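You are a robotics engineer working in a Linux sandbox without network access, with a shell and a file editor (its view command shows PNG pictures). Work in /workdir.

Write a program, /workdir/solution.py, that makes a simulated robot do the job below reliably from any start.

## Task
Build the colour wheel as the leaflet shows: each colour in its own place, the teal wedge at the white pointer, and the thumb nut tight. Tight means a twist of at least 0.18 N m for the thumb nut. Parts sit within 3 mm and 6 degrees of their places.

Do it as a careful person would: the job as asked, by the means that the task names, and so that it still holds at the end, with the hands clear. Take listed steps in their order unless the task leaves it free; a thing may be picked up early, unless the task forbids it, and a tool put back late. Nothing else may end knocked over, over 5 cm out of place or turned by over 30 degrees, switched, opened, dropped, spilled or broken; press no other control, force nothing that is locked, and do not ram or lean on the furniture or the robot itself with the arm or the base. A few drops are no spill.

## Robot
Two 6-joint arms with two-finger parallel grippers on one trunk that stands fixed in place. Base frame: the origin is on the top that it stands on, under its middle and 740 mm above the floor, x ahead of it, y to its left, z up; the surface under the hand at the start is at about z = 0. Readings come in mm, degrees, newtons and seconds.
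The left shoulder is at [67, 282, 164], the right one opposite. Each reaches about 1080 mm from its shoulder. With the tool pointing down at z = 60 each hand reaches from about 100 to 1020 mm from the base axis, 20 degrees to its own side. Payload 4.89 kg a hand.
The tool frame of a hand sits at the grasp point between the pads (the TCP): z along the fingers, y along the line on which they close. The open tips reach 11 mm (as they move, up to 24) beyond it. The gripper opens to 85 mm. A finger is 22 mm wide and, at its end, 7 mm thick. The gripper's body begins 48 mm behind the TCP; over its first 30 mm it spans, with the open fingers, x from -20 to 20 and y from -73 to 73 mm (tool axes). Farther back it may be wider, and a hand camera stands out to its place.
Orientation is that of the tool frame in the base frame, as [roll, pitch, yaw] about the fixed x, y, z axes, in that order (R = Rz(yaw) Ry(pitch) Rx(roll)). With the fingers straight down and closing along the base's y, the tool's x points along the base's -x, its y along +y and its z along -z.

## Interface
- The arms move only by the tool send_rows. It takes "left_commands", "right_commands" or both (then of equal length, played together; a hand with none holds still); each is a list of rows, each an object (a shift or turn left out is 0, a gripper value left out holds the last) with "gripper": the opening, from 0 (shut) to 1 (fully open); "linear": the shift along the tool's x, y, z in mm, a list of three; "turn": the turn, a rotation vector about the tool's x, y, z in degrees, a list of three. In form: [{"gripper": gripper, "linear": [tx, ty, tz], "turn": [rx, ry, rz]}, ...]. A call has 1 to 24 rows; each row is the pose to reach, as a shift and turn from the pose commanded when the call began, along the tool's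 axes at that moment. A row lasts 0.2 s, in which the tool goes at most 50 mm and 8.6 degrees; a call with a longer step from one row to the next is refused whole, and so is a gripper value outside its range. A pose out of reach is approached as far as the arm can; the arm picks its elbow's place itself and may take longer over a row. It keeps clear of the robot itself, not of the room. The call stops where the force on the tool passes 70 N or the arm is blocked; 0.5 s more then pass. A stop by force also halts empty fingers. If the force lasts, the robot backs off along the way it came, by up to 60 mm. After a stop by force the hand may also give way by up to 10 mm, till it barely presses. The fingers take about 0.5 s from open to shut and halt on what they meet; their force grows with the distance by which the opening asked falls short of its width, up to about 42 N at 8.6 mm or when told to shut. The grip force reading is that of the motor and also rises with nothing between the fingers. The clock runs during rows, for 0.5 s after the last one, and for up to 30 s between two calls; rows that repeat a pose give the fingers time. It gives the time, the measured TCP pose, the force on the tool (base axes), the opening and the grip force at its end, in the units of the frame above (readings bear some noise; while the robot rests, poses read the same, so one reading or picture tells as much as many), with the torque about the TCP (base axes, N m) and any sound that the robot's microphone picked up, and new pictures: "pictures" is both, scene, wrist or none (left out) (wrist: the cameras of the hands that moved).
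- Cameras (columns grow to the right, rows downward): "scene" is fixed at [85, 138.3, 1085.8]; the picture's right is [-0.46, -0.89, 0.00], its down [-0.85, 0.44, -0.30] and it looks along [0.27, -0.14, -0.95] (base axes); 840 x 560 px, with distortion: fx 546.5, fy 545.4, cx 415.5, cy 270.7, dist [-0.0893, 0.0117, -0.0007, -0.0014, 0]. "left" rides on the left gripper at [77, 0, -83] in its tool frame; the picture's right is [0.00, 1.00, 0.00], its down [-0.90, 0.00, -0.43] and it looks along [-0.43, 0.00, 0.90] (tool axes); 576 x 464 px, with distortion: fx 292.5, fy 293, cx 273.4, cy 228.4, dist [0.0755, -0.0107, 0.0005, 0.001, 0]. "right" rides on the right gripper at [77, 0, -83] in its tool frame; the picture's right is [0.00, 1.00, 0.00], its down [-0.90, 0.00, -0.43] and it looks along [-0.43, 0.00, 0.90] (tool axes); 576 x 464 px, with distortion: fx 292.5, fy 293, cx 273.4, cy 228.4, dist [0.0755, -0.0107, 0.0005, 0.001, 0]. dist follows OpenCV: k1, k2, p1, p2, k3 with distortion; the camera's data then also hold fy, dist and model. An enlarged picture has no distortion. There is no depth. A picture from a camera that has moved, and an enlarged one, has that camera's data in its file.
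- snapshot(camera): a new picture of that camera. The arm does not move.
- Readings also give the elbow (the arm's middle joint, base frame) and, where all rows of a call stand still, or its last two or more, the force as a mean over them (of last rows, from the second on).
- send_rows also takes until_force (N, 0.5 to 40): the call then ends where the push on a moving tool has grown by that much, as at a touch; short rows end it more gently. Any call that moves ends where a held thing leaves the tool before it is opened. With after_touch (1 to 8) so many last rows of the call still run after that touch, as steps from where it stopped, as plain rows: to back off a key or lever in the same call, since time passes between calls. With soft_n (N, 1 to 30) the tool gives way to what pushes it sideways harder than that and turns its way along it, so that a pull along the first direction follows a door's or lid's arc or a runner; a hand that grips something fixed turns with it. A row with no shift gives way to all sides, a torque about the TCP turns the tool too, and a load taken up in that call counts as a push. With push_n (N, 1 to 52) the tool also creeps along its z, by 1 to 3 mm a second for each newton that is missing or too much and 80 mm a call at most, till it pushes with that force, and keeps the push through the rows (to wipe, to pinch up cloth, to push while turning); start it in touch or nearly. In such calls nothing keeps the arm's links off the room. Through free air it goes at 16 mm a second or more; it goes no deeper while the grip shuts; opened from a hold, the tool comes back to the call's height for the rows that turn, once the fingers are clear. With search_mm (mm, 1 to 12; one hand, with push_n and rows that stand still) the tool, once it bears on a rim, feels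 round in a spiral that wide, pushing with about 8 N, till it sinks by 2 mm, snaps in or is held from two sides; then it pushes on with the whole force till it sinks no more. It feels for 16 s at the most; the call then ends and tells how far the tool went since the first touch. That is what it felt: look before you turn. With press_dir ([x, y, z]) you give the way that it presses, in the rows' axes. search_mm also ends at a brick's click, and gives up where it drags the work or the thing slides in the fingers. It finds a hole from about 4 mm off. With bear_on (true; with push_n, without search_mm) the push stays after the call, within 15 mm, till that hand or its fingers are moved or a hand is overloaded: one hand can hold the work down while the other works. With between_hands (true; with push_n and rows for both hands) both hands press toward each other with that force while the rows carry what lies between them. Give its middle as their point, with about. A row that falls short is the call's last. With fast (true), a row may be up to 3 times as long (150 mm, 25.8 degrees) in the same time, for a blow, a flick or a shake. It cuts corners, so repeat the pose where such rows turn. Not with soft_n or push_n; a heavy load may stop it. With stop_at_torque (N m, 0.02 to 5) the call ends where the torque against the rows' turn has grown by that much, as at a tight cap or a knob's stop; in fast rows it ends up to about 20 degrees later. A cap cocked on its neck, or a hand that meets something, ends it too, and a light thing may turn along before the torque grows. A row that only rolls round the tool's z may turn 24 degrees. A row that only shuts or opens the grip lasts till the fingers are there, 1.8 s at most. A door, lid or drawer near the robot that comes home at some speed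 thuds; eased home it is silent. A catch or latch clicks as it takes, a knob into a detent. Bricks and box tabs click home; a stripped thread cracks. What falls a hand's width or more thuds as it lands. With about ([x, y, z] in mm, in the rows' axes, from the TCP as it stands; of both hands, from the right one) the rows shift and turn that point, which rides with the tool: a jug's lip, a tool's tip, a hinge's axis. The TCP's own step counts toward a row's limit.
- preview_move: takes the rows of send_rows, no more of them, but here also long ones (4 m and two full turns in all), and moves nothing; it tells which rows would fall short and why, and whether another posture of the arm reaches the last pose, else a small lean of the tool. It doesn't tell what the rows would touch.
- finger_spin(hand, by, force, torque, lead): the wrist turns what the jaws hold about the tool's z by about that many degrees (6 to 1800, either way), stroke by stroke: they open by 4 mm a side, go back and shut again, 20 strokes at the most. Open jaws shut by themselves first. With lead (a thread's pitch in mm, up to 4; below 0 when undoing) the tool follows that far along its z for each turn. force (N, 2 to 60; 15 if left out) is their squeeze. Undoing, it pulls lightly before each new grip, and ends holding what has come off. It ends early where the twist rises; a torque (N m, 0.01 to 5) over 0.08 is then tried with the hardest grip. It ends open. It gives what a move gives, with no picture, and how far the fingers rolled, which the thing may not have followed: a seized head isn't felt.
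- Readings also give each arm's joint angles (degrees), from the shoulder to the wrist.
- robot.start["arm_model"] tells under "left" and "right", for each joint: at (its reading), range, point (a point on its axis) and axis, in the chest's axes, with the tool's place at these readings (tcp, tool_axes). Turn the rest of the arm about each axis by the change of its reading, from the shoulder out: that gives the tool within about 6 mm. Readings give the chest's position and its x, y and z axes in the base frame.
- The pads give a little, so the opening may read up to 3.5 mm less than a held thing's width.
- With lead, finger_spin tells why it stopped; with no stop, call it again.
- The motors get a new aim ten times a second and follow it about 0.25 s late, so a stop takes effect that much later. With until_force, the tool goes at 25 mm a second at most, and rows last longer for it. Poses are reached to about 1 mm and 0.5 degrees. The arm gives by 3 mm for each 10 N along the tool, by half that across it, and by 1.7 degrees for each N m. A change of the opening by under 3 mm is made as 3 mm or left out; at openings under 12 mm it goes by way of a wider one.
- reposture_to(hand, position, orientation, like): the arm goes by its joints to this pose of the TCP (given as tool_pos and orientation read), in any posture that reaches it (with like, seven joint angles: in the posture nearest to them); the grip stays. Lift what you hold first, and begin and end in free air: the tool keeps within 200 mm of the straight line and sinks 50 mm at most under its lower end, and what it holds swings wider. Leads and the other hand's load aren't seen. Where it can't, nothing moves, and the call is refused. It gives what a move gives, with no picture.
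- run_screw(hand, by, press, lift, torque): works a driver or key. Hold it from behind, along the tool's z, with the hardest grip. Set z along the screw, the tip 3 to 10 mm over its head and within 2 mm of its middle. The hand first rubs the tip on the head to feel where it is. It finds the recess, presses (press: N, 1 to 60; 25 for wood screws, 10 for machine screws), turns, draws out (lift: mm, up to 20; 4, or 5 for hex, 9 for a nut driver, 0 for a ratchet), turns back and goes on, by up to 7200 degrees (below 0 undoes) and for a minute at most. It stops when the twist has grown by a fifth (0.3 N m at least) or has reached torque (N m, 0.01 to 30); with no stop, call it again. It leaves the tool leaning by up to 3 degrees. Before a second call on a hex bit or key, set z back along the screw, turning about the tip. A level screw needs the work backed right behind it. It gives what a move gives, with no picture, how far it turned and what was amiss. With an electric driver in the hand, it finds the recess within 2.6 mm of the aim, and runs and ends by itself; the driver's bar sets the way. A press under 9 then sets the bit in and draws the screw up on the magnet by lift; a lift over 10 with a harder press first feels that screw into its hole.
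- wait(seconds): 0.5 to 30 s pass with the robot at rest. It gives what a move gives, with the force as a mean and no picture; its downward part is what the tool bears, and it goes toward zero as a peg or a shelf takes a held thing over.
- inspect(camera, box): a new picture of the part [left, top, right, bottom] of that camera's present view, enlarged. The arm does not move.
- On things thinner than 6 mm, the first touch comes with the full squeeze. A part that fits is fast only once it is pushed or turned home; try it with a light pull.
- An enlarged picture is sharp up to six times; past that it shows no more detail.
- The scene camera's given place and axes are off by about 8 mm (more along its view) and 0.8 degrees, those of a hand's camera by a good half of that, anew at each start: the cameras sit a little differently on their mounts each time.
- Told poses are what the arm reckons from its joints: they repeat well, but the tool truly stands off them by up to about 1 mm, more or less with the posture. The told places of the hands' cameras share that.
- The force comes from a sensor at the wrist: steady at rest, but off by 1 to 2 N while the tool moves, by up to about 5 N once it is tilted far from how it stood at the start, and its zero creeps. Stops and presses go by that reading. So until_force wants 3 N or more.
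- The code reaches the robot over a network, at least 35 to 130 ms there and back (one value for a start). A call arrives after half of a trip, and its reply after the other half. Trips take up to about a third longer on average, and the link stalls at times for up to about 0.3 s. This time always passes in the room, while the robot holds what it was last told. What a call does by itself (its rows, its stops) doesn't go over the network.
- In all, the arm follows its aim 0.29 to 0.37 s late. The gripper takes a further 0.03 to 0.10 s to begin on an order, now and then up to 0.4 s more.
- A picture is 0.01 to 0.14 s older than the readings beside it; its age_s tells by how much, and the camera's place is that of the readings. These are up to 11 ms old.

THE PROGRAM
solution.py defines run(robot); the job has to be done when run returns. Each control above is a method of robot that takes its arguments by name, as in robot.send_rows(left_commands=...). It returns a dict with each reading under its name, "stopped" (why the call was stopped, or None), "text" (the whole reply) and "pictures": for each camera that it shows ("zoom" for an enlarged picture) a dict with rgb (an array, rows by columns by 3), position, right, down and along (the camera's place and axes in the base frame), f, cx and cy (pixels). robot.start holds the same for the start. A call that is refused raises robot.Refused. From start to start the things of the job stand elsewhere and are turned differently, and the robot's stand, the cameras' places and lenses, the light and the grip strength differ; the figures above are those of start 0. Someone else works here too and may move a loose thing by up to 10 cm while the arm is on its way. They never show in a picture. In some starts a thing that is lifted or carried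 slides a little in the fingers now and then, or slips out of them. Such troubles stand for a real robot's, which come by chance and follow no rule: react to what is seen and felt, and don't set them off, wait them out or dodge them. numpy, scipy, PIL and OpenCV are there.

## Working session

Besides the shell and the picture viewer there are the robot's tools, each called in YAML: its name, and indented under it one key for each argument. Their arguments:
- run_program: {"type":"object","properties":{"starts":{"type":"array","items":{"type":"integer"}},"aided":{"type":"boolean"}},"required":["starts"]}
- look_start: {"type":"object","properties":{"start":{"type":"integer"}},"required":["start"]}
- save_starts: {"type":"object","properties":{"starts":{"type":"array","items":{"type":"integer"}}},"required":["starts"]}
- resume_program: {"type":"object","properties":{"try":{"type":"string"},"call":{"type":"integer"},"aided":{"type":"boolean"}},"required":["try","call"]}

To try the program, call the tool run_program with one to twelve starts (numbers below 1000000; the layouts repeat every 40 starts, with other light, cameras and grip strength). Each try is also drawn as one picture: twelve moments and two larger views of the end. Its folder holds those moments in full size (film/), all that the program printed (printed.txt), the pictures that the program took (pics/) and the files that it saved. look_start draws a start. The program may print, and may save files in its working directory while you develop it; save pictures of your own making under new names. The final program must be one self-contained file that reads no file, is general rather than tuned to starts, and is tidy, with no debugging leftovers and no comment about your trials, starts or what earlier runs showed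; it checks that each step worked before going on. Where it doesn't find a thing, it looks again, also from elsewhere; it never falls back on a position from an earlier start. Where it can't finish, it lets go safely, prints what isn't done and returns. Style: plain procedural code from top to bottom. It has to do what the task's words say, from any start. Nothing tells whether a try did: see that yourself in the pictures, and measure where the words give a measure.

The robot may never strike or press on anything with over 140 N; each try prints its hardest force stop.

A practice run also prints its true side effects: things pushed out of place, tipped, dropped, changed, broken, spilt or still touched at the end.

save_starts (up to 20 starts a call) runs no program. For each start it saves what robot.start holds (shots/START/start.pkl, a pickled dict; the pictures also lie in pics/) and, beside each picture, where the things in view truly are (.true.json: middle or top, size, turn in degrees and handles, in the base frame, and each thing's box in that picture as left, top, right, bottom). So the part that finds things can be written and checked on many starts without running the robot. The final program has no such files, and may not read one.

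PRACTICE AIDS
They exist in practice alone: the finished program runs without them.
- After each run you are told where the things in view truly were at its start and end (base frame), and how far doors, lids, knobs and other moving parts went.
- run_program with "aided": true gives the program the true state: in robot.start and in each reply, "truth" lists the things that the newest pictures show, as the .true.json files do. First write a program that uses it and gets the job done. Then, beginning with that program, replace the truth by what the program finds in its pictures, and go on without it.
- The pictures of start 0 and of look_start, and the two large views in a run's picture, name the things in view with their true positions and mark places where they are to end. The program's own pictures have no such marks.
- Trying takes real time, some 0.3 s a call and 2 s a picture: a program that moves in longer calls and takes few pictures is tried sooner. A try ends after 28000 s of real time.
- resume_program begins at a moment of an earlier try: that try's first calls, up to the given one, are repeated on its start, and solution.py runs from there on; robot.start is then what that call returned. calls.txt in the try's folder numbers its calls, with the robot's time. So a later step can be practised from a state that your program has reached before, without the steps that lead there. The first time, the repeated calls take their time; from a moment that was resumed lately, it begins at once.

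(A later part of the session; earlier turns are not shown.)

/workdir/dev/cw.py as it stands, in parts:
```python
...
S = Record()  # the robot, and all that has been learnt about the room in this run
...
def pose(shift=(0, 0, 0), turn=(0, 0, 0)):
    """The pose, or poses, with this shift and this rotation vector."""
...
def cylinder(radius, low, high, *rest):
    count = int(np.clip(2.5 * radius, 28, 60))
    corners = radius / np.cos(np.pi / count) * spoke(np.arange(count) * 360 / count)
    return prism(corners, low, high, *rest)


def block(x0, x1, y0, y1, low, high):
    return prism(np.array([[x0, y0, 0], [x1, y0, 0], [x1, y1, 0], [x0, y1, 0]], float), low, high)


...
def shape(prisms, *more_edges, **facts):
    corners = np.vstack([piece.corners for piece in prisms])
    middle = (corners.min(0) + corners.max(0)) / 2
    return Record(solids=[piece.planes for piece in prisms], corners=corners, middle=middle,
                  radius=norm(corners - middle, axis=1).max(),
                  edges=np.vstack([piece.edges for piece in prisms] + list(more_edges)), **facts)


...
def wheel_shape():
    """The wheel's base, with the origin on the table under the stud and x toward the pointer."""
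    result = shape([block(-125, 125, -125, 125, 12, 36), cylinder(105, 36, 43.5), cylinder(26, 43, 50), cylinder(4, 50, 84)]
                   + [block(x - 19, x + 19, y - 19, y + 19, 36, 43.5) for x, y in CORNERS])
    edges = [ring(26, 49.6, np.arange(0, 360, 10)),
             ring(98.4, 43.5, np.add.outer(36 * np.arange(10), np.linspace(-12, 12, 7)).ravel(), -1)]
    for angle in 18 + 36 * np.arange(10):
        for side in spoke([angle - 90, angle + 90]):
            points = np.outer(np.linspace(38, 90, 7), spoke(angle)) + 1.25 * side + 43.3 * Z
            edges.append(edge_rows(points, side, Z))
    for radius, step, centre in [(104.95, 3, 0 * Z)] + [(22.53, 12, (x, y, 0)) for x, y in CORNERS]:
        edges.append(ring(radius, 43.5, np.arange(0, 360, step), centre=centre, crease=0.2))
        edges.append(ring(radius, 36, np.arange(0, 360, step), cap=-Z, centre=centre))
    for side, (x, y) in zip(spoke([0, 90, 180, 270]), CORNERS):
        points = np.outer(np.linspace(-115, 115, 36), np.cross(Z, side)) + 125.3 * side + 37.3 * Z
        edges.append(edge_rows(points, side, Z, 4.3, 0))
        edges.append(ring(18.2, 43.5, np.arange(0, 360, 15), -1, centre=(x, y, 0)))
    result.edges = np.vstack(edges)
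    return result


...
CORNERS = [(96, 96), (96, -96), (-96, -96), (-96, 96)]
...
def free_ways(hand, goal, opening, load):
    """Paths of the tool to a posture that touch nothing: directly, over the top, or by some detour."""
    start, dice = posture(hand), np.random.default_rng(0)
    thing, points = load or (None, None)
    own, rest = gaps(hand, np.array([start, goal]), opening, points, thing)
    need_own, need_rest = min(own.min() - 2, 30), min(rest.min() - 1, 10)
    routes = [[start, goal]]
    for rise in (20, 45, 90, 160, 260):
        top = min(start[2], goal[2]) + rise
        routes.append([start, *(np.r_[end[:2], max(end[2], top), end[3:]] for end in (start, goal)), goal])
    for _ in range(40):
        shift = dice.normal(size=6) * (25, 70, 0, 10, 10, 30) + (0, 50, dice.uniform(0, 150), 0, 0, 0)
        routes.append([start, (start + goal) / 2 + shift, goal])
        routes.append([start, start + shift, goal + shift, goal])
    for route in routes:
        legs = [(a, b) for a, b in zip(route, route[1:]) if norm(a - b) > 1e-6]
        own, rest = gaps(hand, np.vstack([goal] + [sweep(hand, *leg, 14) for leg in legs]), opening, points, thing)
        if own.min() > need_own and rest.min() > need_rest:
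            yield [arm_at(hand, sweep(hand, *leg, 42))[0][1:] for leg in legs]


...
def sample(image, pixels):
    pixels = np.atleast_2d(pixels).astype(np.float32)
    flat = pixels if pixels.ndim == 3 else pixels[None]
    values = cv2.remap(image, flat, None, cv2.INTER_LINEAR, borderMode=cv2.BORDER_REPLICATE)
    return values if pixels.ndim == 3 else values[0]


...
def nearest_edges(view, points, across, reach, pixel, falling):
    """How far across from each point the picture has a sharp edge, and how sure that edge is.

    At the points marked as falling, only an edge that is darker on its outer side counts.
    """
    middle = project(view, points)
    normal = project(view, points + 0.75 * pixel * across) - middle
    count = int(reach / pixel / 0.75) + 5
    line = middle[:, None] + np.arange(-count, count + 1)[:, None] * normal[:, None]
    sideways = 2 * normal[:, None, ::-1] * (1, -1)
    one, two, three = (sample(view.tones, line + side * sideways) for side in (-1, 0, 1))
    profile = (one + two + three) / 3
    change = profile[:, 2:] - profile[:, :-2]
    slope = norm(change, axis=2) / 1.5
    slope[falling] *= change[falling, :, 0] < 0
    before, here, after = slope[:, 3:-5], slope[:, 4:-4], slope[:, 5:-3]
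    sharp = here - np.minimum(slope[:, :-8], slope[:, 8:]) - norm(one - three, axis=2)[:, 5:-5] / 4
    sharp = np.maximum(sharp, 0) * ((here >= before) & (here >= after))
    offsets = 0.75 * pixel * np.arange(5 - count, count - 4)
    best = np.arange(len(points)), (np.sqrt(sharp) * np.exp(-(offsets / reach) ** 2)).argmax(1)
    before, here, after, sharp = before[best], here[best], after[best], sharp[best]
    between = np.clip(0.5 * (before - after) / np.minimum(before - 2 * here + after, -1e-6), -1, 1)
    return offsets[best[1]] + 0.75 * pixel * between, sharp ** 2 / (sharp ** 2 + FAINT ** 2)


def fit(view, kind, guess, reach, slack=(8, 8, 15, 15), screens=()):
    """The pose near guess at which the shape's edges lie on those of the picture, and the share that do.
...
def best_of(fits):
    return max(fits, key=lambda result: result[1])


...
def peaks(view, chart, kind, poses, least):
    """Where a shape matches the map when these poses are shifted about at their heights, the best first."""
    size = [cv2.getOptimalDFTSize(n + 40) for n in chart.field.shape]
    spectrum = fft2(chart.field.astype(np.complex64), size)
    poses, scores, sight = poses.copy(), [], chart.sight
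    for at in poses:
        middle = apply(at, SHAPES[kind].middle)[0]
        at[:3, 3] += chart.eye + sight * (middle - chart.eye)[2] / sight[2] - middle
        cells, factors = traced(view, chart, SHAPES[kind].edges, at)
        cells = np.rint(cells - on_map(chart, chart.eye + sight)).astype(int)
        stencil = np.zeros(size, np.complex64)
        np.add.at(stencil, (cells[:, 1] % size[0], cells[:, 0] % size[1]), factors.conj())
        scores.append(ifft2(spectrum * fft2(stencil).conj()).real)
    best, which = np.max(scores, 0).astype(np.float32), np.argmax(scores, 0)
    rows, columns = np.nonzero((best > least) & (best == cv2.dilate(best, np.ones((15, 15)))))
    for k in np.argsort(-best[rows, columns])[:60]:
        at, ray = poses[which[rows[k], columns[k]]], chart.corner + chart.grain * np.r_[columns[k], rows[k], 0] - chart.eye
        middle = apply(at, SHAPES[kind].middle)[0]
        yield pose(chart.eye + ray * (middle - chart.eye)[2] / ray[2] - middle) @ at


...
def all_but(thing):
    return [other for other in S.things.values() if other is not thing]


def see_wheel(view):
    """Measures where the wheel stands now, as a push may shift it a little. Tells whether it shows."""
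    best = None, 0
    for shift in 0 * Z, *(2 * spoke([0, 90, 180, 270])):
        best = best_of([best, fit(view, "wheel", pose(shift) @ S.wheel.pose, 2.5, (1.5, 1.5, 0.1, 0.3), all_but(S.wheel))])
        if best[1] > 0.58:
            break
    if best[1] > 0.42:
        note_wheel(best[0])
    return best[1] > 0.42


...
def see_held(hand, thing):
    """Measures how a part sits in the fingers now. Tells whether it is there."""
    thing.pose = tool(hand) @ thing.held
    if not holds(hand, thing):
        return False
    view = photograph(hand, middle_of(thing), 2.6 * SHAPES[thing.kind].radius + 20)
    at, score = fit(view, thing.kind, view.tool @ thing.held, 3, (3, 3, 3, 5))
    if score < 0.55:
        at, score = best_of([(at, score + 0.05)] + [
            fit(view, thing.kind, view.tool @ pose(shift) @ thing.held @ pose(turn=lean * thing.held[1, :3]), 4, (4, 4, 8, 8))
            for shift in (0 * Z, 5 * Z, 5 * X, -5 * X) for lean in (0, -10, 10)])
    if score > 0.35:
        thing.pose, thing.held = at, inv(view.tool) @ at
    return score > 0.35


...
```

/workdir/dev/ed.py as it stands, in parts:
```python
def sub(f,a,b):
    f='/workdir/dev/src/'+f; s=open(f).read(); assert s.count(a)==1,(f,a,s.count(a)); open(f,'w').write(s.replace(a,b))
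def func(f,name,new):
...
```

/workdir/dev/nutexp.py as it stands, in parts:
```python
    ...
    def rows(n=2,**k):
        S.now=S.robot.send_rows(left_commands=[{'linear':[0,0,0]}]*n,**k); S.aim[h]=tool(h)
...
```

```bash
cd /workdir/dev; export OMP_NUM_THREADS=1 OPENBLAS_NUM_THREADS=1; cat > /tmp/e.py <<'E'
import sys; sys.path.insert(0,'/workdir/dev')
from ed import *
sub('a_kit.py','''    result = shape([block(-125, 125, -125, 125, 12, 36), cylinder(105, 36, 43.5), cylinder(26, 43, 50), cylinder(4, 50, 84)]
                   + [block(x - 19, x + 19, y - 19, y + 19, 36, 43.5) for x, y in CORNERS])
''','''    plate, tray, boss = block(-125, 125, -125, 125, 12, 36), cylinder(105, 36, 43.5), cylinder(26, 43, 50)
    rings = [block(x - 19, x + 19, y - 19, y + 19, 36, 43.5) for x, y in CORNERS]
    result = shape([plate, tray, boss, cylinder(4, 50, 84)] + rings)
''')
sub('d_fit.py','''        at, ray = poses[which[rows[k], columns[k]]], chart.corner + chart.grain * np.r_[columns[k], rows[k], 0] - chart.eye
''','''        at = poses[which[rows[k], columns[k]]]
        ray = chart.corner + chart.grain * np.r_[columns[k], rows[k], 0] - chart.eye
''')
sub('e_search.py','''        best = best_of([best, fit(view, "wheel", pose(shift) @ S.wheel.pose, 2.5, (1.5, 1.5, 0.1, 0.3), all_but(S.wheel))])
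''','''        guess = pose(shift) @ S.wheel.pose
        best = best_of([best, fit(view, "wheel", guess, 2.5, (1.5, 1.5, 0.1, 0.3), all_but(S.wheel))])
''')
sub('f_handling.py','''        at, score = best_of([(at, score + 0.05)] + [
            fit(view, thing.kind, view.tool @ pose(shift) @ thing.held @ pose(turn=lean * thing.held[1, :3]), 4, (4, 4, 8, 8))
            for shift in (0 * Z, 5 * Z, 5 * X, -5 * X) for lean in (0, -10, 10)])
''','''        slid = [view.tool @ pose(shift) @ thing.held @ pose(turn=lean * thing.held[1, :3])
                for shift in (0 * Z, 5 * Z, 5 * X, -5 * X) for lean in (0, -10, 10)]
        at, score = best_of([(at, score + 0.05)] + [fit(view, thing.kind, guess, 4, (4, 4, 8, 8)) for guess in slid])
''')
E
python3 /tmp/e.py; python3 build.py; awk 'length>120{print FILENAME": "FNR": "length}' cw.py
python3 - <<'E'
import ast,re,builtins
src=open('/workdir/dev/cw.py').read(); t=ast.parse(src)
tops=set()
for n in t.body:
    if isinstance(n,ast.FunctionDef): tops.add(n.name)
    elif isinstance(n,(ast.Assign,ast.AugAssign)):
        for x in ast.walk(n):
            if isinstance(x,ast.Name) and isinstance(x.ctx,ast.Store): tops.add(x.id)
    elif isinstance(n,(ast.Import,ast.ImportFrom)):
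        for a in n.names: tops.add(a.asname or a.name)
loads={x.id for x in ast.walk(t) if isinstance(x,ast.Name) and isinstance(x.ctx,ast.Load)}
print('unused top',tops-loads)
for n in t.body:
    if isinstance(n,ast.FunctionDef):
        st={x.id for x in ast.walk(n) if isinstance(x,ast.Name) and isinstance(x.ctx,ast.Store)}|{a.arg for x in ast.walk(n) if isinstance(x,ast.arguments) for a in x.args+([x.vararg] if x.vararg else [])+([x.kwarg] if x.kwarg else [])}|{x.name for x in ast.walk(n) if isinstance(x,(ast.FunctionDef,ast.ExceptHandler)) and x.name}
        ld={x.id for x in ast.walk(n) if isinstance(x,ast.Name) and isinstance(x.ctx,ast.Load)}
        u=st-ld-{'_',n.name}; und=ld-st-tops-set(dir(builtins)); sh=(st-{n.name})&tops
        if u or und or sh: print(n.name,'unused',u,'undef',und,'shadow',sh)
print(re.findall(r'open\(|pickle|truth|os\.|sys\.',src))
E
python3 -c "import cw; print('ok')"; cp -r src src_v9; cp cw.py ../solution.py; wc ../solution.py
```

```text
unused top {'run'}
up unused set() undef set() shadow {'height'}
prism unused set() undef set() shadow {'height'}
ring unused set() undef set() shadow {'height'}
wheel_shape unused set() undef set() shadow {'x', 'side', 'y'}
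postures_of unused set() undef set() shadow {'x', 'side'}
arm_at unused set() undef set() shadow {'x', 'side'}
hand_balls unused set() undef set() shadow {'x', 'y'}
room_gap unused set() undef set() shadow {'x', 'y'}
gaps unused set() undef set() shadow {'k'}
free_ways unused set() undef set() shadow {'rise'}
make_way unused set() undef set() shadow {'k'}
finger_solids unused set() undef set() shadow {'x', 'side'}
photograph unused set() undef set() shadow {'x', 'y'}
go_to_best unused set() undef set() shadow {'k'}
nearest_edges unused set() undef set() shadow {'side', 'line'}
fit unused set() undef set() shadow {'k'}
edge_map unused set() undef set() shadow {'k', 'height'}
peaks unused set() undef set() shadow {'k'}
standing_on unused set() undef set() shadow {'height'}
best_fit unused set() undef set() shadow {'x', 'y'}
board_tones unused set() undef set() shadow {'x', 'y'}
grounds_near unused set() undef set() shadow {'x', 'y'}
may_lie_at unused set() undef set() shadow {'x', 'y'}
keep_colour unused set() undef set() shadow {'x', 'y'}
detect unused set() undef set() shadow {'side', 'tilt'}
locate_wheel unused set() undef set() shadow {'x', 'y'}
note_pointer unused set() undef set() shadow {'x', 'y'}
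places unused set() undef set() shadow {'x', 'y'}
grasps unused set() undef set() shadow {'x', 'side', 'height'}
rests unused set() undef set() shadow {'k', 'tilt'}
plan_grasp unused set() undef set() shadow {'tilt'}
rise unused set() undef set() shadow {'height'}
slide_out unused set() undef set() shadow {'x', 'y'}
carry unused set() undef set() shadow {'k', 'height'}
put_down unused set() undef set() shadow {'tilt'}
put_in unused set() undef set() shadow {'height'}
[]
ok
 1522 10262 74507 ../solution.py
```

```bash
cd /workdir/dev; export OMP_NUM_THREADS=1 OPENBLAS_NUM_THREADS=1; cat > /tmp/e.py <<'E'
import sys; sys.path.insert(0,'/workdir/dev')
from ed import *
sub('b_arm.py','''    for rise in (20, 45, 90, 160, 260):
        top = min(start[2], goal[2]) + rise
''','''    for climb in (20, 45, 90, 160, 260):
        top = min(start[2], goal[2]) + climb
''')
sub('d_fit.py','    line = middle[:, None] + np.arange','    scan = middle[:, None] + np.arange')
sub('d_fit.py','sample(view.tones, line + side * sideways)','sample(view.tones, scan + side * sideways)')
E
python3 /tmp/e.py; python3 build.py; rm -rf src_v9; cp -r src src_v9; cp cw.py ../solution.py; diff <(cat src_v7/*.py) ../solution.py; nproc
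```

```text
129,130c129,131
<     result = shape([block(-125, 125, -125, 125, 12, 36), cylinder(105, 36, 43.5), cylinder(26, 43, 50), cylinder(4, 50, 84)]
<                    + [block(x - 19, x + 19, y - 19, y + 19, 36, 43.5) for x, y in CORNERS])
---
>     plate, tray, boss = block(-125, 125, -125, 125, 12, 36), cylinder(105, 36, 43.5), cylinder(26, 43, 50)
>     rings = [block(x - 19, x + 19, y - 19, y + 19, 36, 43.5) for x, y in CORNERS]
>     result = shape([plate, tray, boss, cylinder(4, 50, 84)] + rings)
427,428c428,429
<     for rise in (20, 45, 90, 160, 260):
<         top = min(start[2], goal[2]) + rise
---
>     for climb in (20, 45, 90, 160, 260):
>         top = min(start[2], goal[2]) + climb
599c600
<     line = middle[:, None] + np.arange(-count, count + 1)[:, None] * normal[:, None]
---
>     scan = middle[:, None] + np.arange(-count, count + 1)[:, None] * normal[:, None]
601c602
<     one, two, three = (sample(view.tones, line + side * sideways) for side in (-1, 0, 1))
---
>     one, two, three = (sample(view.tones, scan + side * sideways) for side in (-1, 0, 1))
706c707,708
<         at, ray = poses[which[rows[k], columns[k]]], chart.corner + chart.grain * np.r_[columns[k], rows[k], 0] - chart.eye
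---
>         at = poses[which[rows[k], columns[k]]]
>         ray = chart.corner + chart.grain * np.r_[columns[k], rows[k], 0] - chart.eye
983c985,986
<         best = best_of([best, fit(view, "wheel", pose(shift) @ S.wheel.pose, 2.5, (1.5, 1.5, 0.1, 0.3), all_but(S.wheel))])
---
>         guess = pose(shift) @ S.wheel.pose
>         best = best_of([best, fit(view, "wheel", guess, 2.5, (1.5, 1.5, 0.1, 0.3), all_but(S.wheel))])
1259a1263,1286
> def slide_out(washer):
>     """Slides the washer outward under the shut fingertips if it lies among the knobs, where no grip has room."""
>     x, y, z = apply(inv(S.wheel.pose), washer.pose[:3, 3])[0]
>     if not (42 < np.hypot(x, y) < 80 and z < 62):
>         return False
>     lane = S.wheel.pose @ turns(Z, 18 + 36 * (np.degrees(np.arctan2(y, x)) // 36))
>     x, y, z = apply(inv(lane), washer.pose[:3, 3])[0]
>     start = max(x + 3, 54)  # clear of the hub plate
>     tools = lane @ pose((start, y - np.clip(y, -6, 6), z + 65)) @ turns(Z, [0, 180]) @ DOWN
>     for hand in S.hands:
>         postures = postures_of(hand, tools)
>         if go_to_best(hand, postures, effort(hand, postures, 85, posture(hand))):
>             set_fingers(hand, 0)
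>             feel(hand, up(-48) @ S.aim[hand], 2.4)
>             press(hand, push_n=6)
>             for radius in start, 94:
>                 shift = (apply(lane, radius * X)[0] - tool(hand)[:3, 3]) * (1, 1, 0)
>                 straight(hand, pose(shift) @ S.aim[hand], 3, push_n=6)
>                 S.aim[hand] = tool(hand)
>             straight(hand, S.aim[hand] @ BACK, 18)
>             return True
>     return False
> 
> 
1282,1284c1309,1311
<         at, score = best_of([(at, score + 0.05)] + [
<             fit(view, thing.kind, view.tool @ pose(shift) @ thing.held @ pose(turn=lean * thing.held[1, :3]), 4, (4, 4, 8, 8))
<             for shift in (0 * Z, 5 * Z, 5 * X, -5 * X) for lean in (0, -10, 10)])
---
>         slid = [view.tool @ pose(shift) @ thing.held @ pose(turn=lean * thing.held[1, :3])
>                 for shift in (0 * Z, 5 * Z, 5 * X, -5 * X) for lean in (0, -10, 10)]
>         at, score = best_of([(at, score + 0.05)] + [fit(view, thing.kind, guess, 4, (4, 4, 8, 8)) for guess in slid])
1390a1418,1419
>     if name == "washer" and slide_out(S.things[name]):
>         return False
1
```

run_program:
  starts: [400,401,402,403,404,405,406,407,408,409,410,411]

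```text
start 400: the program ran to its end; ended at 1268 s after 805 calls; force stops 0; side effects: none; picture: runs/039_start400/film.png
truly, at the start (base frame, mm): teal wedge middle [167.0, -248.0, 16.0], turned -100.0 degrees; navy wedge middle [226.0, 247.0, 28.0], turned 128.0 degrees; plum wedge middle [358.0, -244.0, 28.0], turned -110.0 degrees; pink wedge middle [362.0, 230.0, 28.0], turned 90.0 degrees; red wedge middle [185.0, -154.0, 21.0], turned -174.0 degrees; coral wedge middle [458.0, 230.0, 28.0], turned -90.0 degrees; mustard wedge middle [358.0, -151.0, 28.0], turned -65.0 degrees; cream wedge middle [212.0, 347.0, 28.0], turned 95.0 degrees; brown wedge middle [462.0, -150.0, 28.0], turned 90.0 degrees; sage wedge middle [358.0, 325.0, 28.0], turned -80.0 degrees; white sample disc middle [316.0, 480.0, 18.0], turned 171.0 degrees; grey sample disc middle [194.0, 438.0, 18.0], turned -33.0 degrees; black sample disc middle [445.0, 420.0, 23.0], turned -90.0 degrees; gold sample disc middle [460.0, 325.0, 23.0], turned -90.0 degrees; hub plate middle [465.0, -260.0, 21.0], turned -90.0 degrees; steel washer middle [330.0, -345.0, 22.0], turned -90.0 degrees
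truly, at the end (base frame, mm): teal wedge middle [417.0, 41.0, 51.0], turned -89.0 degrees; navy wedge middle [404.0, 4.0, 51.0], turned -126.0 degrees; plum wedge middle [373.0, -19.0, 51.0], turned -162.0 degrees; pink wedge middle [334.0, -20.0, 51.0], turned 162.0 degrees; red wedge middle [301.0, 4.0, 51.0], turned 126.0 degrees; coral wedge middle [289.0, 41.0, 51.0], turned 90.0 degrees; mustard wedge middle [301.0, 78.0, 51.0], turned 54.0 degrees; cream wedge middle [334.0, 101.0, 51.0], turned 18.0 degrees; brown wedge middle [372.0, 101.0, 51.0], turned -18.0 degrees; sage wedge middle [404.0, 78.0, 51.0], turned -53.0 degrees; white sample disc middle [449.0, 137.0, 47.0], turned 76.0 degrees; grey sample disc middle [449.0, -55.0, 47.0], turned -93.0 degrees; black sample disc middle [257.0, -55.0, 47.0], turned -166.0 degrees; gold sample disc middle [257.0, 137.0, 47.0], turned -126.0 degrees; hub plate middle [353.0, 42.0, 59.0], turned -53.0 degrees; thumb nut middle [353.0, 41.0, 85.0], turned 62.0 degrees
The wheel is built and the thumb nut is tight.

start 401: the program ran to its end; ended at 1250 s after 792 calls; force stops 0; side effects: none; picture: runs/039_start401/film.png
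truly, at the start (base frame, mm): teal wedge middle [222.0, -265.0, 28.0], turned -25.0 degrees; navy wedge middle [169.0, 197.0, 16.0], turned -87.0 degrees; plum wedge middle [358.0, -244.0, 28.0], turned -110.0 degrees; pink wedge middle [362.0, 230.0, 28.0], turned 90.0 degrees; red wedge middle [181.0, -148.0, 22.0], turned 86.0 degrees; coral wedge middle [458.0, 230.0, 28.0], turned -90.0 degrees; mustard wedge middle [358.0, -151.0, 28.0], turned -65.0 degrees; cream wedge middle [165.0, 307.0, 16.0], turned -108.0 degrees; brown wedge middle [462.0, -150.0, 28.0], turned 90.0 degrees; sage wedge middle [272.0, 331.0, 28.0], turned 7.0 degrees; white sample disc middle [355.0, 420.0, 23.0], turned -90.0 degrees; grey sample disc middle [290.0, 460.0, 23.0], turned 168.0 degrees; black sample disc middle [445.0, 420.0, 23.0], turned -90.0 degrees; gold sample disc middle [460.0, 325.0, 23.0], turned -90.0 degrees; hub plate middle [465.0, -260.0, 21.0], turned -90.0 degrees; steel washer middle [330.0, -345.0, 22.0], turned -90.0 degrees
truly, at the end (base frame, mm): teal wedge middle [415.0, 41.0, 51.0], turned -90.0 degrees; navy wedge middle [403.0, 4.0, 51.0], turned -127.0 degrees; plum wedge middle [372.0, -19.0, 51.0], turned -162.0 degrees; pink wedge middle [332.0, -19.0, 51.0], turned 161.0 degrees; red wedge middle [300.0, 4.0, 51.0], turned 126.0 degrees; coral wedge middle [288.0, 42.0, 51.0], turned 90.0 degrees; mustard wedge middle [300.0, 80.0, 51.0], turned 53.0 degrees; cream wedge middle [332.0, 103.0, 51.0], turned 18.0 degrees; brown wedge middle [372.0, 102.0, 51.0], turned -18.0 degrees; sage wedge middle [403.0, 78.0, 51.0], turned -54.0 degrees; white sample disc middle [448.0, 137.0, 47.0], turned -135.0 degrees; grey sample disc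 middle [447.0, -55.0, 47.0], turned 91.0 degrees; black sample disc middle [255.0, -54.0, 47.0], turned -171.0 degrees; gold sample disc middle [256.0, 138.0, 47.0], turned -132.0 degrees; hub plate middle [351.0, 42.0, 59.0], turned -47.0 degrees; thumb nut middle [352.0, 42.0, 85.0], turned -77.0 degrees
The wheel is built and the thumb nut is tight.

start 402: the program ran to its end; ended at 1384 s after 897 calls; force stops 0; side effects: none; picture: runs/039_start402/film.png
truly, at the start (base frame, mm): teal wedge middle [183.0, -261.0, 16.0], turned 16.0 degrees; navy wedge middle [258.0, 229.0, 28.0], turned -65.0 degrees; plum wedge middle [358.0, -244.0, 28.0], turned -110.0 degrees; pink wedge middle [362.0, 230.0, 28.0], turned 90.0 degrees; red wedge middle [258.0, -150.0, 28.0], turned -80.0 degrees; coral wedge middle [458.0, 230.0, 28.0], turned -90.0 degrees; mustard wedge middle [358.0, -151.0, 28.0], turned -65.0 degrees; cream wedge middle [233.0, 343.0, 28.0], turned 81.0 degrees; brown wedge middle [462.0, -150.0, 28.0], turned 90.0 degrees; sage wedge middle [358.0, 325.0, 28.0], turned -80.0 degrees; white sample disc middle [355.0, 420.0, 23.0], turned -90.0 degrees; black sample disc middle [445.0, 420.0, 23.0], turned -90.0 degrees; gold sample disc middle [460.0, 325.0, 23.0], turned -90.0 degrees; hub plate middle [465.0, -260.0, 21.0], turned -90.0 degrees; steel washer middle [330.0, -345.0, 22.0], turned -90.0 degrees; thumb nut middle [148.0, -342.0, 14.0], turned 74.0 degrees
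truly, at the end (base frame, mm): teal wedge middle [418.0, 38.0, 51.0], turned -90.0 degrees; navy wedge middle [406.0, 1.0, 51.0], turned -126.0 degrees; plum wedge middle [374.0, -21.0, 51.0], turned -162.0 degrees; pink wedge middle [335.0, -21.0, 51.0], turned 162.0 degrees; red wedge middle [302.0, 2.0, 51.0], turned 126.0 degrees; coral wedge middle [291.0, 39.0, 51.0], turned 90.0 degrees; mustard wedge middle [304.0, 76.0, 51.0], turned 54.0 degrees; cream wedge middle [335.0, 99.0, 51.0], turned 18.0 degrees; brown wedge middle [374.0, 100.0, 51.0], turned -18.0 degrees; sage wedge middle [406.0, 76.0, 51.0], turned -54.0 degrees; white sample disc middle [451.0, 135.0, 47.0], turned -141.0 degrees; grey sample disc middle [451.0, -57.0, 47.0], turned -91.0 degrees; black sample disc middle [259.0, -57.0, 47.0], turned -158.0 degrees; gold sample disc middle [259.0, 135.0, 47.0], turned -136.0 degrees; hub plate middle [355.0, 39.0, 59.0], turned -50.0 degrees; steel washer middle [355.0, 39.0, 70.0], turned -54.0 degrees
The wheel is built and the thumb nut is tight.

start 403: the program ran to its end; ended at 1263 s after 816 calls; force stops 0; side effects: none; picture: runs/039_start403/film.png
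truly, at the start (base frame, mm): teal wedge middle [164.0, -267.0, 16.0], turned -177.0 degrees; navy wedge middle [258.0, 179.0, 28.0], turned -65.0 degrees; plum wedge middle [358.0, -294.0, 28.0], turned -110.0 degrees; pink wedge middle [362.0, 180.0, 28.0], turned 90.0 degrees; red wedge middle [257.0, -233.0, 28.0], turned 9.0 degrees; coral wedge middle [484.0, 171.0, 28.0], turned -163.0 degrees; mustard wedge middle [358.0, -201.0, 28.0], turned -65.0 degrees; cream wedge middle [243.0, 278.0, 28.0], turned 24.0 degrees; brown wedge middle [462.0, -200.0, 28.0], turned 90.0 degrees; sage wedge middle [358.0, 275.0, 28.0], turned -80.0 degrees; white sample disc middle [208.0, 375.0, 23.0], turned 85.0 degrees; grey sample disc middle [265.0, 370.0, 23.0], turned -90.0 degrees; black sample disc middle [445.0, 370.0, 23.0], turned -90.0 degrees; gold sample disc middle [460.0, 275.0, 23.0], turned -90.0 degrees; hub plate middle [465.0, -310.0, 21.0], turned -90.0 degrees; steel washer middle [330.0, -395.0, 22.0], turned -90.0 degrees
truly, at the end (base frame, mm): teal wedge middle [417.0, -9.0, 51.0], turned -90.0 degrees; navy wedge middle [405.0, -46.0, 51.0], turned -126.0 degrees; plum wedge middle [374.0, -69.0, 51.0], turned -162.0 degrees; pink wedge middle [334.0, -69.0, 51.0], turned 162.0 degrees; red wedge middle [302.0, -46.0, 51.0], turned 126.0 degrees; coral wedge middle [290.0, -8.0, 51.0], turned 90.0 degrees; mustard wedge middle [303.0, 28.0, 51.0], turned 54.0 degrees; cream wedge middle [335.0, 51.0, 51.0], turned 18.0 degrees; brown wedge middle [374.0, 52.0, 51.0], turned -18.0 degrees; sage wedge middle [405.0, 28.0, 51.0], turned -54.0 degrees; white sample disc middle [450.0, 87.0, 47.0], turned 48.0 degrees; grey sample disc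 middle [450.0, -105.0, 47.0], turned -154.0 degrees; black sample disc middle [258.0, -104.0, 47.0], turned -151.0 degrees; gold sample disc middle [258.0, 88.0, 47.0], turned -132.0 degrees; hub plate middle [354.0, -9.0, 59.0], turned -47.0 degrees; thumb nut middle [354.0, -9.0, 85.0], turned -178.0 degrees
The wheel is built and the thumb nut is tight.

start 404: the program ran to its end; ended at 1296 s after 821 calls; force stops 0; side effects: none; picture: runs/039_start404/film.png
truly, at the start (base frame, mm): teal wedge middle [232.0, -281.0, 28.0], turned 75.0 degrees; navy wedge middle [175.0, 222.0, 19.0], turned -172.0 degrees; plum wedge middle [358.0, -244.0, 28.0], turned -110.0 degrees; pink wedge middle [362.0, 230.0, 28.0], turned 90.0 degrees; red wedge middle [215.0, -170.0, 28.0], turned 160.0 degrees; coral wedge middle [482.0, 255.0, 28.0], turned -90.0 degrees; mustard wedge middle [358.0, -151.0, 28.0], turned -65.0 degrees; cream wedge middle [164.0, 355.0, 16.0], turned -114.0 degrees; brown wedge middle [462.0, -150.0, 28.0], turned 90.0 degrees; sage wedge middle [358.0, 325.0, 28.0], turned -80.0 degrees; white sample disc middle [323.0, 479.0, 19.0], turned 176.0 degrees; grey sample disc middle [208.0, 454.0, 23.0], turned -89.0 degrees; black sample disc middle [445.0, 420.0, 23.0], turned -90.0 degrees; gold sample disc middle [460.0, 325.0, 23.0], turned -90.0 degrees; hub plate middle [465.0, -260.0, 21.0], turned -90.0 degrees; steel washer middle [330.0, -345.0, 22.0], turned -90.0 degrees
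truly, at the end (base frame, mm): teal wedge middle [417.0, 41.0, 51.0], turned -90.0 degrees; navy wedge middle [405.0, 4.0, 51.0], turned -126.0 degrees; plum wedge middle [373.0, -19.0, 51.0], turned -162.0 degrees; pink wedge middle [334.0, -20.0, 51.0], turned 162.0 degrees; red wedge middle [302.0, 4.0, 51.0], turned 126.0 degrees; coral wedge middle [290.0, 41.0, 51.0], turned 90.0 degrees; mustard wedge middle [303.0, 78.0, 51.0], turned 54.0 degrees; cream wedge middle [333.0, 102.0, 51.0], turned 18.0 degrees; brown wedge middle [374.0, 102.0, 51.0], turned -18.0 degrees; sage wedge middle [405.0, 78.0, 51.0], turned -54.0 degrees; white sample disc middle [449.0, 138.0, 47.0], turned 86.0 degrees; grey sample disc middle [449.0, -55.0, 47.0], turned -38.0 degrees; black sample disc middle [258.0, -56.0, 47.0], turned -155.0 degrees; gold sample disc middle [257.0, 137.0, 47.0], turned -130.0 degrees; hub plate middle [353.0, 41.0, 59.0], turned -47.0 degrees; steel washer middle [354.0, 42.0, 70.0], turned -38.0 degrees
The wheel is built and the thumb nut is tight.

start 405: the program ran to its end; ended at 1421 s after 904 calls; force stops 0; side effects: none; picture: runs/039_start405/film.png
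truly, at the start (base frame, mm): teal wedge middle [227.0, -313.0, 28.0], turned 126.0 degrees; navy wedge middle [194.0, 226.0, 24.0], turned -143.0 degrees; plum wedge middle [358.0, -244.0, 28.0], turned -110.0 degrees; pink wedge middle [362.0, 230.0, 28.0], turned 90.0 degrees; red wedge middle [240.0, -154.0, 28.0], turned 105.0 degrees; coral wedge middle [458.0, 230.0, 28.0], turned -90.0 degrees; mustard wedge middle [358.0, -151.0, 28.0], turned -65.0 degrees; cream wedge middle [246.0, 349.0, 28.0], turned 176.0 degrees; brown wedge middle [462.0, -150.0, 28.0], turned 90.0 degrees; sage wedge middle [358.0, 325.0, 28.0], turned -80.0 degrees; white sample disc middle [355.0, 420.0, 23.0], turned -90.0 degrees; grey sample disc middle [214.0, 483.0, 18.0], turned -18.0 degrees; black sample disc middle [445.0, 420.0, 23.0], turned -90.0 degrees; gold sample disc middle [460.0, 325.0, 23.0], turned -90.0 degrees; hub plate middle [465.0, -260.0, 21.0], turned -90.0 degrees; steel washer middle [330.0, -345.0, 22.0], turned -90.0 degrees
truly, at the end (base frame, mm): teal wedge middle [417.0, 41.0, 51.0], turned -90.0 degrees; navy wedge middle [404.0, 4.0, 51.0], turned -126.0 degrees; plum wedge middle [373.0, -19.0, 51.0], turned -162.0 degrees; pink wedge middle [334.0, -19.0, 51.0], turned 163.0 degrees; red wedge middle [301.0, 3.0, 51.0], turned 126.0 degrees; coral wedge middle [289.0, 41.0, 51.0], turned 90.0 degrees; mustard wedge middle [301.0, 78.0, 51.0], turned 54.0 degrees; cream wedge middle [333.0, 101.0, 51.0], turned 18.0 degrees; brown wedge middle [372.0, 102.0, 51.0], turned -18.0 degrees; sage wedge middle [404.0, 78.0, 51.0], turned -54.0 degrees; white sample disc middle [449.0, 138.0, 47.0], turned -138.0 degrees; grey sample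 disc middle [449.0, -55.0, 47.0], turned 126.0 degrees; black sample disc middle [257.0, -55.0, 47.0], turned -168.0 degrees; gold sample disc middle [256.0, 137.0, 47.0], turned -122.0 degrees; hub plate middle [353.0, 41.0, 59.0], turned -55.0 degrees; thumb nut middle [353.0, 41.0, 85.0], turned 83.0 degrees
The wheel is built and the thumb nut is tight.

start 406: the program ran to its end; ended at 1336 s after 850 calls; force stops 0; side effects: none; picture: runs/039_start406/film.png
truly, at the start (base frame, mm): teal wedge middle [185.0, -311.0, 28.0], turned -47.0 degrees; navy wedge middle [208.0, 179.0, 28.0], turned -65.0 degrees; plum wedge middle [308.0, -294.0, 28.0], turned -110.0 degrees; pink wedge middle [312.0, 180.0, 28.0], turned 90.0 degrees; red wedge middle [208.0, -200.0, 28.0], turned -80.0 degrees; coral wedge middle [407.0, 180.0, 28.0], turned -90.0 degrees; mustard wedge middle [308.0, -201.0, 28.0], turned -65.0 degrees; cream wedge middle [208.0, 276.0, 28.0], turned -110.0 degrees; brown wedge middle [413.0, -200.0, 28.0], turned 90.0 degrees; sage wedge middle [307.0, 275.0, 28.0], turned -80.0 degrees; white sample disc middle [305.0, 370.0, 23.0], turned -90.0 degrees; grey sample disc middle [236.0, 399.0, 23.0], turned -68.0 degrees; black sample disc middle [395.0, 370.0, 23.0], turned -90.0 degrees; gold sample disc middle [410.0, 275.0, 23.0], turned -90.0 degrees; hub plate middle [415.0, -310.0, 21.0], turned -90.0 degrees; steel washer middle [280.0, -395.0, 22.0], turned -90.0 degrees
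truly, at the end (base frame, mm): teal wedge middle [367.0, -11.0, 51.0], turned -90.0 degrees; navy wedge middle [355.0, -47.0, 51.0], turned -126.0 degrees; plum wedge middle [323.0, -71.0, 51.0], turned -162.0 degrees; pink wedge middle [285.0, -71.0, 51.0], turned 162.0 degrees; red wedge middle [252.0, -47.0, 51.0], turned 126.0 degrees; coral wedge middle [242.0, -10.0, 51.0], turned 90.0 degrees; mustard wedge middle [253.0, 27.0, 51.0], turned 54.0 degrees; cream wedge middle [285.0, 50.0, 51.0], turned 18.0 degrees; brown wedge middle [324.0, 50.0, 51.0], turned -17.0 degrees; sage wedge middle [355.0, 26.0, 51.0], turned -54.0 degrees; white sample disc middle [400.0, 85.0, 47.0], turned -132.0 degrees; grey sample disc middle [400.0, -107.0, 47.0], turned -18.0 degrees; black sample disc middle [208.0, -106.0, 47.0], turned -161.0 degrees; gold sample disc middle [208.0, 85.0, 47.0], turned -127.0 degrees; hub plate middle [305.0, -11.0, 59.0], turned -44.0 degrees; steel washer middle [305.0, -10.0, 70.0], turned -16.0 degrees
The wheel is built and the thumb nut is tight.

start 407: the program ran to its end; ended at 1365 s after 869 calls; force stops 0; side effects: none; picture: runs/039_start407/film.png
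truly, at the start (base frame, mm): teal wedge middle [232.0, -287.0, 28.0], turned -179.0 degrees; navy wedge middle [170.0, 229.0, 20.0], turned -47.0 degrees; plum wedge middle [358.0, -244.0, 28.0], turned -110.0 degrees; pink wedge middle [362.0, 230.0, 28.0], turned 90.0 degrees; red wedge middle [258.0, -150.0, 28.0], turned -80.0 degrees; coral wedge middle [458.0, 230.0, 28.0], turned -90.0 degrees; mustard wedge middle [358.0, -151.0, 28.0], turned -65.0 degrees; brown wedge middle [478.0, -147.0, 28.0], turned 12.0 degrees; sage wedge middle [358.0, 325.0, 28.0], turned -80.0 degrees; white sample disc middle [316.0, 483.0, 17.0], turned 117.0 degrees; black sample disc middle [445.0, 420.0, 23.0], turned -90.0 degrees; gold sample disc middle [460.0, 325.0, 23.0], turned -90.0 degrees; hub plate middle [465.0, -260.0, 21.0], turned -90.0 degrees; steel washer middle [330.0, -345.0, 22.0], turned -90.0 degrees; thumb nut middle [180.0, -396.0, 14.0], turned 177.0 degrees; light switch rocker middle [735.0, 400.0, 453.0], turned to 7.0 degrees (shut -7.0, open 7.0)
truly, at the end (base frame, mm): teal wedge middle [417.0, 37.0, 51.0], turned -90.0 degrees; navy wedge middle [405.0, 0.0, 51.0], turned -126.0 degrees; plum wedge middle [374.0, -22.0, 51.0], turned -162.0 degrees; pink wedge middle [335.0, -23.0, 51.0], turned 162.0 degrees; red wedge middle [303.0, 0.0, 51.0], turned 126.0 degrees; coral wedge middle [291.0, 38.0, 51.0], turned 90.0 degrees; mustard wedge middle [304.0, 74.0, 51.0], turned 54.0 degrees; cream wedge middle [335.0, 98.0, 51.0], turned 18.0 degrees; brown wedge middle [374.0, 98.0, 51.0], turned -18.0 degrees; sage wedge middle [406.0, 75.0, 51.0], turned -54.0 degrees; white sample disc middle [450.0, 134.0, 47.0], turned 20.0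 degrees; grey sample disc middle [450.0, -59.0, 47.0], turned 146.0 degrees; black sample disc middle [259.0, -59.0, 47.0], turned -165.0 degrees; gold sample disc middle [258.0, 133.0, 47.0], turned -124.0 degrees; hub plate middle [355.0, 37.0, 59.0], turned -49.0 degrees; steel washer middle [355.0, 37.0, 70.0], turned -40.0 degrees
truly, parts that move: light switch rocker turns from -7 (shut) to 7 (open) degrees: 7 at the start, 7 to 7 on the way, 7 at the end
The wheel is built and the thumb nut is tight.

start 408: the program ran to its end; ended at 1284 s after 820 calls; force stops 0; side effects: none; picture: runs/039_start408/film.png
truly, at the start (base frame, mm): teal wedge middle [191.0, -245.0, 24.0], turned 61.0 degrees; navy wedge middle [157.0, 224.0, 16.0], turned -20.0 degrees; plum wedge middle [358.0, -244.0, 28.0], turned -110.0 degrees; pink wedge middle [362.0, 230.0, 28.0], turned 90.0 degrees; red wedge middle [258.0, -150.0, 28.0], turned -80.0 degrees; coral wedge middle [458.0, 230.0, 28.0], turned -90.0 degrees; mustard wedge middle [358.0, -151.0, 28.0], turned -65.0 degrees; cream wedge middle [191.0, 376.0, 23.0], turned -168.0 degrees; brown wedge middle [459.0, -140.0, 28.0], turned 81.0 degrees; sage wedge middle [358.0, 325.0, 28.0], turned -80.0 degrees; grey sample disc middle [311.0, 424.0, 23.0], turned 125.0 degrees; black sample disc middle [445.0, 420.0, 23.0], turned -90.0 degrees; gold sample disc middle [460.0, 325.0, 23.0], turned -90.0 degrees; hub plate middle [465.0, -260.0, 21.0], turned -90.0 degrees; steel washer middle [330.0, -345.0, 22.0], turned -90.0 degrees; thumb nut middle [253.0, -363.0, 26.0], turned -123.0 degrees
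truly, at the end (base frame, mm): teal wedge middle [418.0, 41.0, 51.0], turned -91.0 degrees; navy wedge middle [406.0, 3.0, 51.0], turned -126.0 degrees; plum wedge middle [374.0, -19.0, 51.0], turned -162.0 degrees; pink wedge middle [335.0, -20.0, 51.0], turned 162.0 degrees; red wedge middle [303.0, 4.0, 51.0], turned 126.0 degrees; coral wedge middle [291.0, 41.0, 51.0], turned 90.0 degrees; mustard wedge middle [303.0, 78.0, 51.0], turned 54.0 degrees; cream wedge middle [335.0, 101.0, 51.0], turned 17.0 degrees; brown wedge middle [373.0, 102.0, 51.0], turned -18.0 degrees; sage wedge middle [406.0, 79.0, 51.0], turned -54.0 degrees; white sample disc middle [450.0, 136.0, 47.0], turned 67.0 degrees; grey sample disc middle [449.0, -55.0, 47.0], turned 53.0 degrees; black sample disc middle [258.0, -55.0, 47.0], turned -149.0 degrees; gold sample disc middle [258.0, 137.0, 47.0], turned -111.0 degrees; hub plate middle [354.0, 41.0, 59.0], turned -53.0 degrees; steel washer middle [354.0, 42.0, 70.0], turned -40.0 degrees
The wheel is built and the thumb nut is tight.

start 409: the program ran to its end; ended at 1948 s after 1548 calls; force stops 0; side effects: none; picture: runs/039_start409/film.png
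truly, at the start (base frame, mm): teal wedge middle [161.0, -338.0, 16.0], turned -72.0 degrees; navy wedge middle [155.0, 127.0, 16.0], turned -166.0 degrees; plum wedge middle [358.0, -294.0, 28.0], turned -110.0 degrees; pink wedge middle [362.0, 180.0, 28.0], turned 90.0 degrees; red wedge middle [257.0, -212.0, 28.0], turned 163.0 degrees; coral wedge middle [457.0, 180.0, 28.0], turned -90.0 degrees; mustard wedge middle [358.0, -201.0, 28.0], turned -65.0 degrees; cream wedge middle [181.0, 319.0, 16.0], turned 13.0 degrees; brown wedge middle [463.0, -200.0, 28.0], turned 90.0 degrees; sage wedge middle [357.0, 275.0, 28.0], turned -80.0 degrees; white sample disc middle [195.0, 391.0, 19.0], turned 99.0 degrees; grey sample disc middle [270.0, 342.0, 23.0], turned -33.0 degrees; black sample disc middle [315.0, 431.0, 18.0], turned -8.0 degrees; gold sample disc middle [460.0, 275.0, 23.0], turned -90.0 degrees; hub plate middle [465.0, -310.0, 21.0], turned -90.0 degrees; steel washer middle [330.0, -395.0, 22.0], turned -90.0 degrees
truly, at the end (base frame, mm): teal wedge middle [419.0, -10.0, 52.0], turned -90.0 degrees; navy wedge middle [406.0, -48.0, 52.0], turned -126.0 degrees; plum wedge middle [374.0, -70.0, 52.0], turned -162.0 degrees; pink wedge middle [335.0, -70.0, 52.0], turned 162.0 degrees; red wedge middle [303.0, -48.0, 52.0], turned 126.0 degrees; coral wedge middle [291.0, -11.0, 52.0], turned 90.0 degrees; mustard wedge middle [303.0, 27.0, 52.0], turned 54.0 degrees; cream wedge middle [335.0, 50.0, 52.0], turned 18.0 degrees; brown wedge middle [374.0, 50.0, 52.0], turned -18.0 degrees; sage wedge middle [406.0, 27.0, 52.0], turned -53.0 degrees; white sample disc middle [451.0, 86.0, 47.0], turned 44.0 degrees; grey sample disc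 middle [451.0, -106.0, 47.0], turned -92.0 degrees; black sample disc middle [258.0, -106.0, 47.0], turned -128.0 degrees; gold sample disc middle [258.0, 86.0, 47.0], turned -128.0 degrees; hub plate middle [354.0, -11.0, 59.0], turned 74.0 degrees; steel washer middle [364.0, -9.0, 79.0], turned -31.0 degrees
Not done: washer, thumb nut

start 410: the program ran to its end; ended at 1269 s after 822 calls; force stops 0; side effects: none; picture: runs/039_start410/film.png
truly, at the start (base frame, mm): teal wedge middle [167.0, -120.0, 20.0], turned -56.0 degrees; navy wedge middle [258.0, 429.0, 28.0], turned -65.0 degrees; plum wedge middle [358.0, -44.0, 28.0], turned -110.0 degrees; pink wedge middle [362.0, 430.0, 28.0], turned 90.0 degrees; red wedge middle [166.0, 33.0, 16.0], turned -109.0 degrees; coral wedge middle [458.0, 430.0, 28.0], turned -90.0 degrees; mustard wedge middle [358.0, 49.0, 28.0], turned -65.0 degrees; cream wedge middle [171.0, 557.0, 21.0], turned 95.0 degrees; brown wedge middle [462.0, 50.0, 28.0], turned 90.0 degrees; sage wedge middle [358.0, 525.0, 28.0], turned -80.0 degrees; white sample disc middle [355.0, 620.0, 23.0], turned -90.0 degrees; grey sample disc middle [219.0, 657.0, 23.0], turned -108.0 degrees; black sample disc middle [445.0, 620.0, 23.0], turned -90.0 degrees; gold sample disc middle [460.0, 525.0, 23.0], turned -90.0 degrees; hub plate middle [465.0, -60.0, 21.0], turned -90.0 degrees; steel washer middle [330.0, -145.0, 22.0], turned -90.0 degrees
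truly, at the end (base frame, mm): teal wedge middle [417.0, 241.0, 51.0], turned -90.0 degrees; navy wedge middle [405.0, 202.0, 51.0], turned -125.0 degrees; plum wedge middle [373.0, 179.0, 51.0], turned -162.0 degrees; pink wedge middle [334.0, 180.0, 51.0], turned 162.0 degrees; red wedge middle [302.0, 203.0, 51.0], turned 126.0 degrees; coral wedge middle [290.0, 240.0, 51.0], turned 90.0 degrees; mustard wedge middle [301.0, 277.0, 51.0], turned 54.0 degrees; cream wedge middle [334.0, 301.0, 51.0], turned 18.0 degrees; brown wedge middle [373.0, 301.0, 51.0], turned -18.0 degrees; sage wedge middle [405.0, 278.0, 51.0], turned -54.0 degrees; white sample disc middle [449.0, 336.0, 47.0], turned -132.0 degrees; grey sample disc middle [449.0, 144.0, 47.0], turned 145.0 degrees; black sample disc middle [257.0, 144.0, 47.0], turned -172.0 degrees; gold sample disc middle [257.0, 336.0, 47.0], turned -64.0 degrees; hub plate middle [353.0, 239.0, 59.0], turned -59.0 degrees; steel washer middle [353.0, 239.0, 70.0], turned -45.0 degrees
The wheel is built and the thumb nut is tight.

start 411: the program ran to its end; ended at 1314 s after 857 calls; force stops 0; side effects: none; picture: runs/039_start411/film.png
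truly, at the start (base frame, mm): teal wedge middle [173.0, -249.0, 22.0], turned -90.0 degrees; navy wedge middle [258.0, 229.0, 28.0], turned -65.0 degrees; plum wedge middle [358.0, -244.0, 28.0], turned -110.0 degrees; pink wedge middle [362.0, 230.0, 28.0], turned 90.0 degrees; red wedge middle [247.0, -144.0, 28.0], turned 169.0 degrees; coral wedge middle [458.0, 230.0, 28.0], turned -90.0 degrees; mustard wedge middle [358.0, -151.0, 28.0], turned -65.0 degrees; cream wedge middle [234.0, 339.0, 28.0], turned 144.0 degrees; brown wedge middle [462.0, -150.0, 28.0], turned 90.0 degrees; sage wedge middle [358.0, 325.0, 28.0], turned -80.0 degrees; white sample disc middle [355.0, 420.0, 23.0], turned -90.0 degrees; grey sample disc middle [233.0, 452.0, 23.0], turned 129.0 degrees; black sample disc middle [445.0, 420.0, 23.0], turned -90.0 degrees; gold sample disc middle [460.0, 325.0, 23.0], turned -90.0 degrees; hub plate middle [465.0, -260.0, 21.0], turned -90.0 degrees; steel washer middle [330.0, -345.0, 22.0], turned -90.0 degrees
truly, at the end (base frame, mm): teal wedge middle [417.0, 37.0, 51.0], turned -90.0 degrees; navy wedge middle [404.0, 0.0, 51.0], turned -126.0 degrees; plum wedge middle [372.0, -22.0, 51.0], turned -162.0 degrees; pink wedge middle [333.0, -23.0, 51.0], turned 163.0 degrees; red wedge middle [301.0, 0.0, 51.0], turned 126.0 degrees; coral wedge middle [289.0, 38.0, 51.0], turned 90.0 degrees; mustard wedge middle [302.0, 75.0, 51.0], turned 54.0 degrees; cream wedge middle [333.0, 99.0, 51.0], turned 19.0 degrees; brown wedge middle [372.0, 99.0, 51.0], turned -18.0 degrees; sage wedge middle [404.0, 75.0, 51.0], turned -54.0 degrees; white sample disc middle [448.0, 134.0, 47.0], turned -136.0 degrees; grey sample disc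 middle [449.0, -58.0, 47.0], turned 147.0 degrees; black sample disc middle [257.0, -59.0, 47.0], turned -162.0 degrees; gold sample disc middle [256.0, 134.0, 47.0], turned -122.0 degrees; hub plate middle [353.0, 38.0, 59.0], turned -57.0 degrees; steel washer middle [353.0, 37.0, 70.0], turned -37.0 degrees
The wheel is built and the thumb nut is tight.
```

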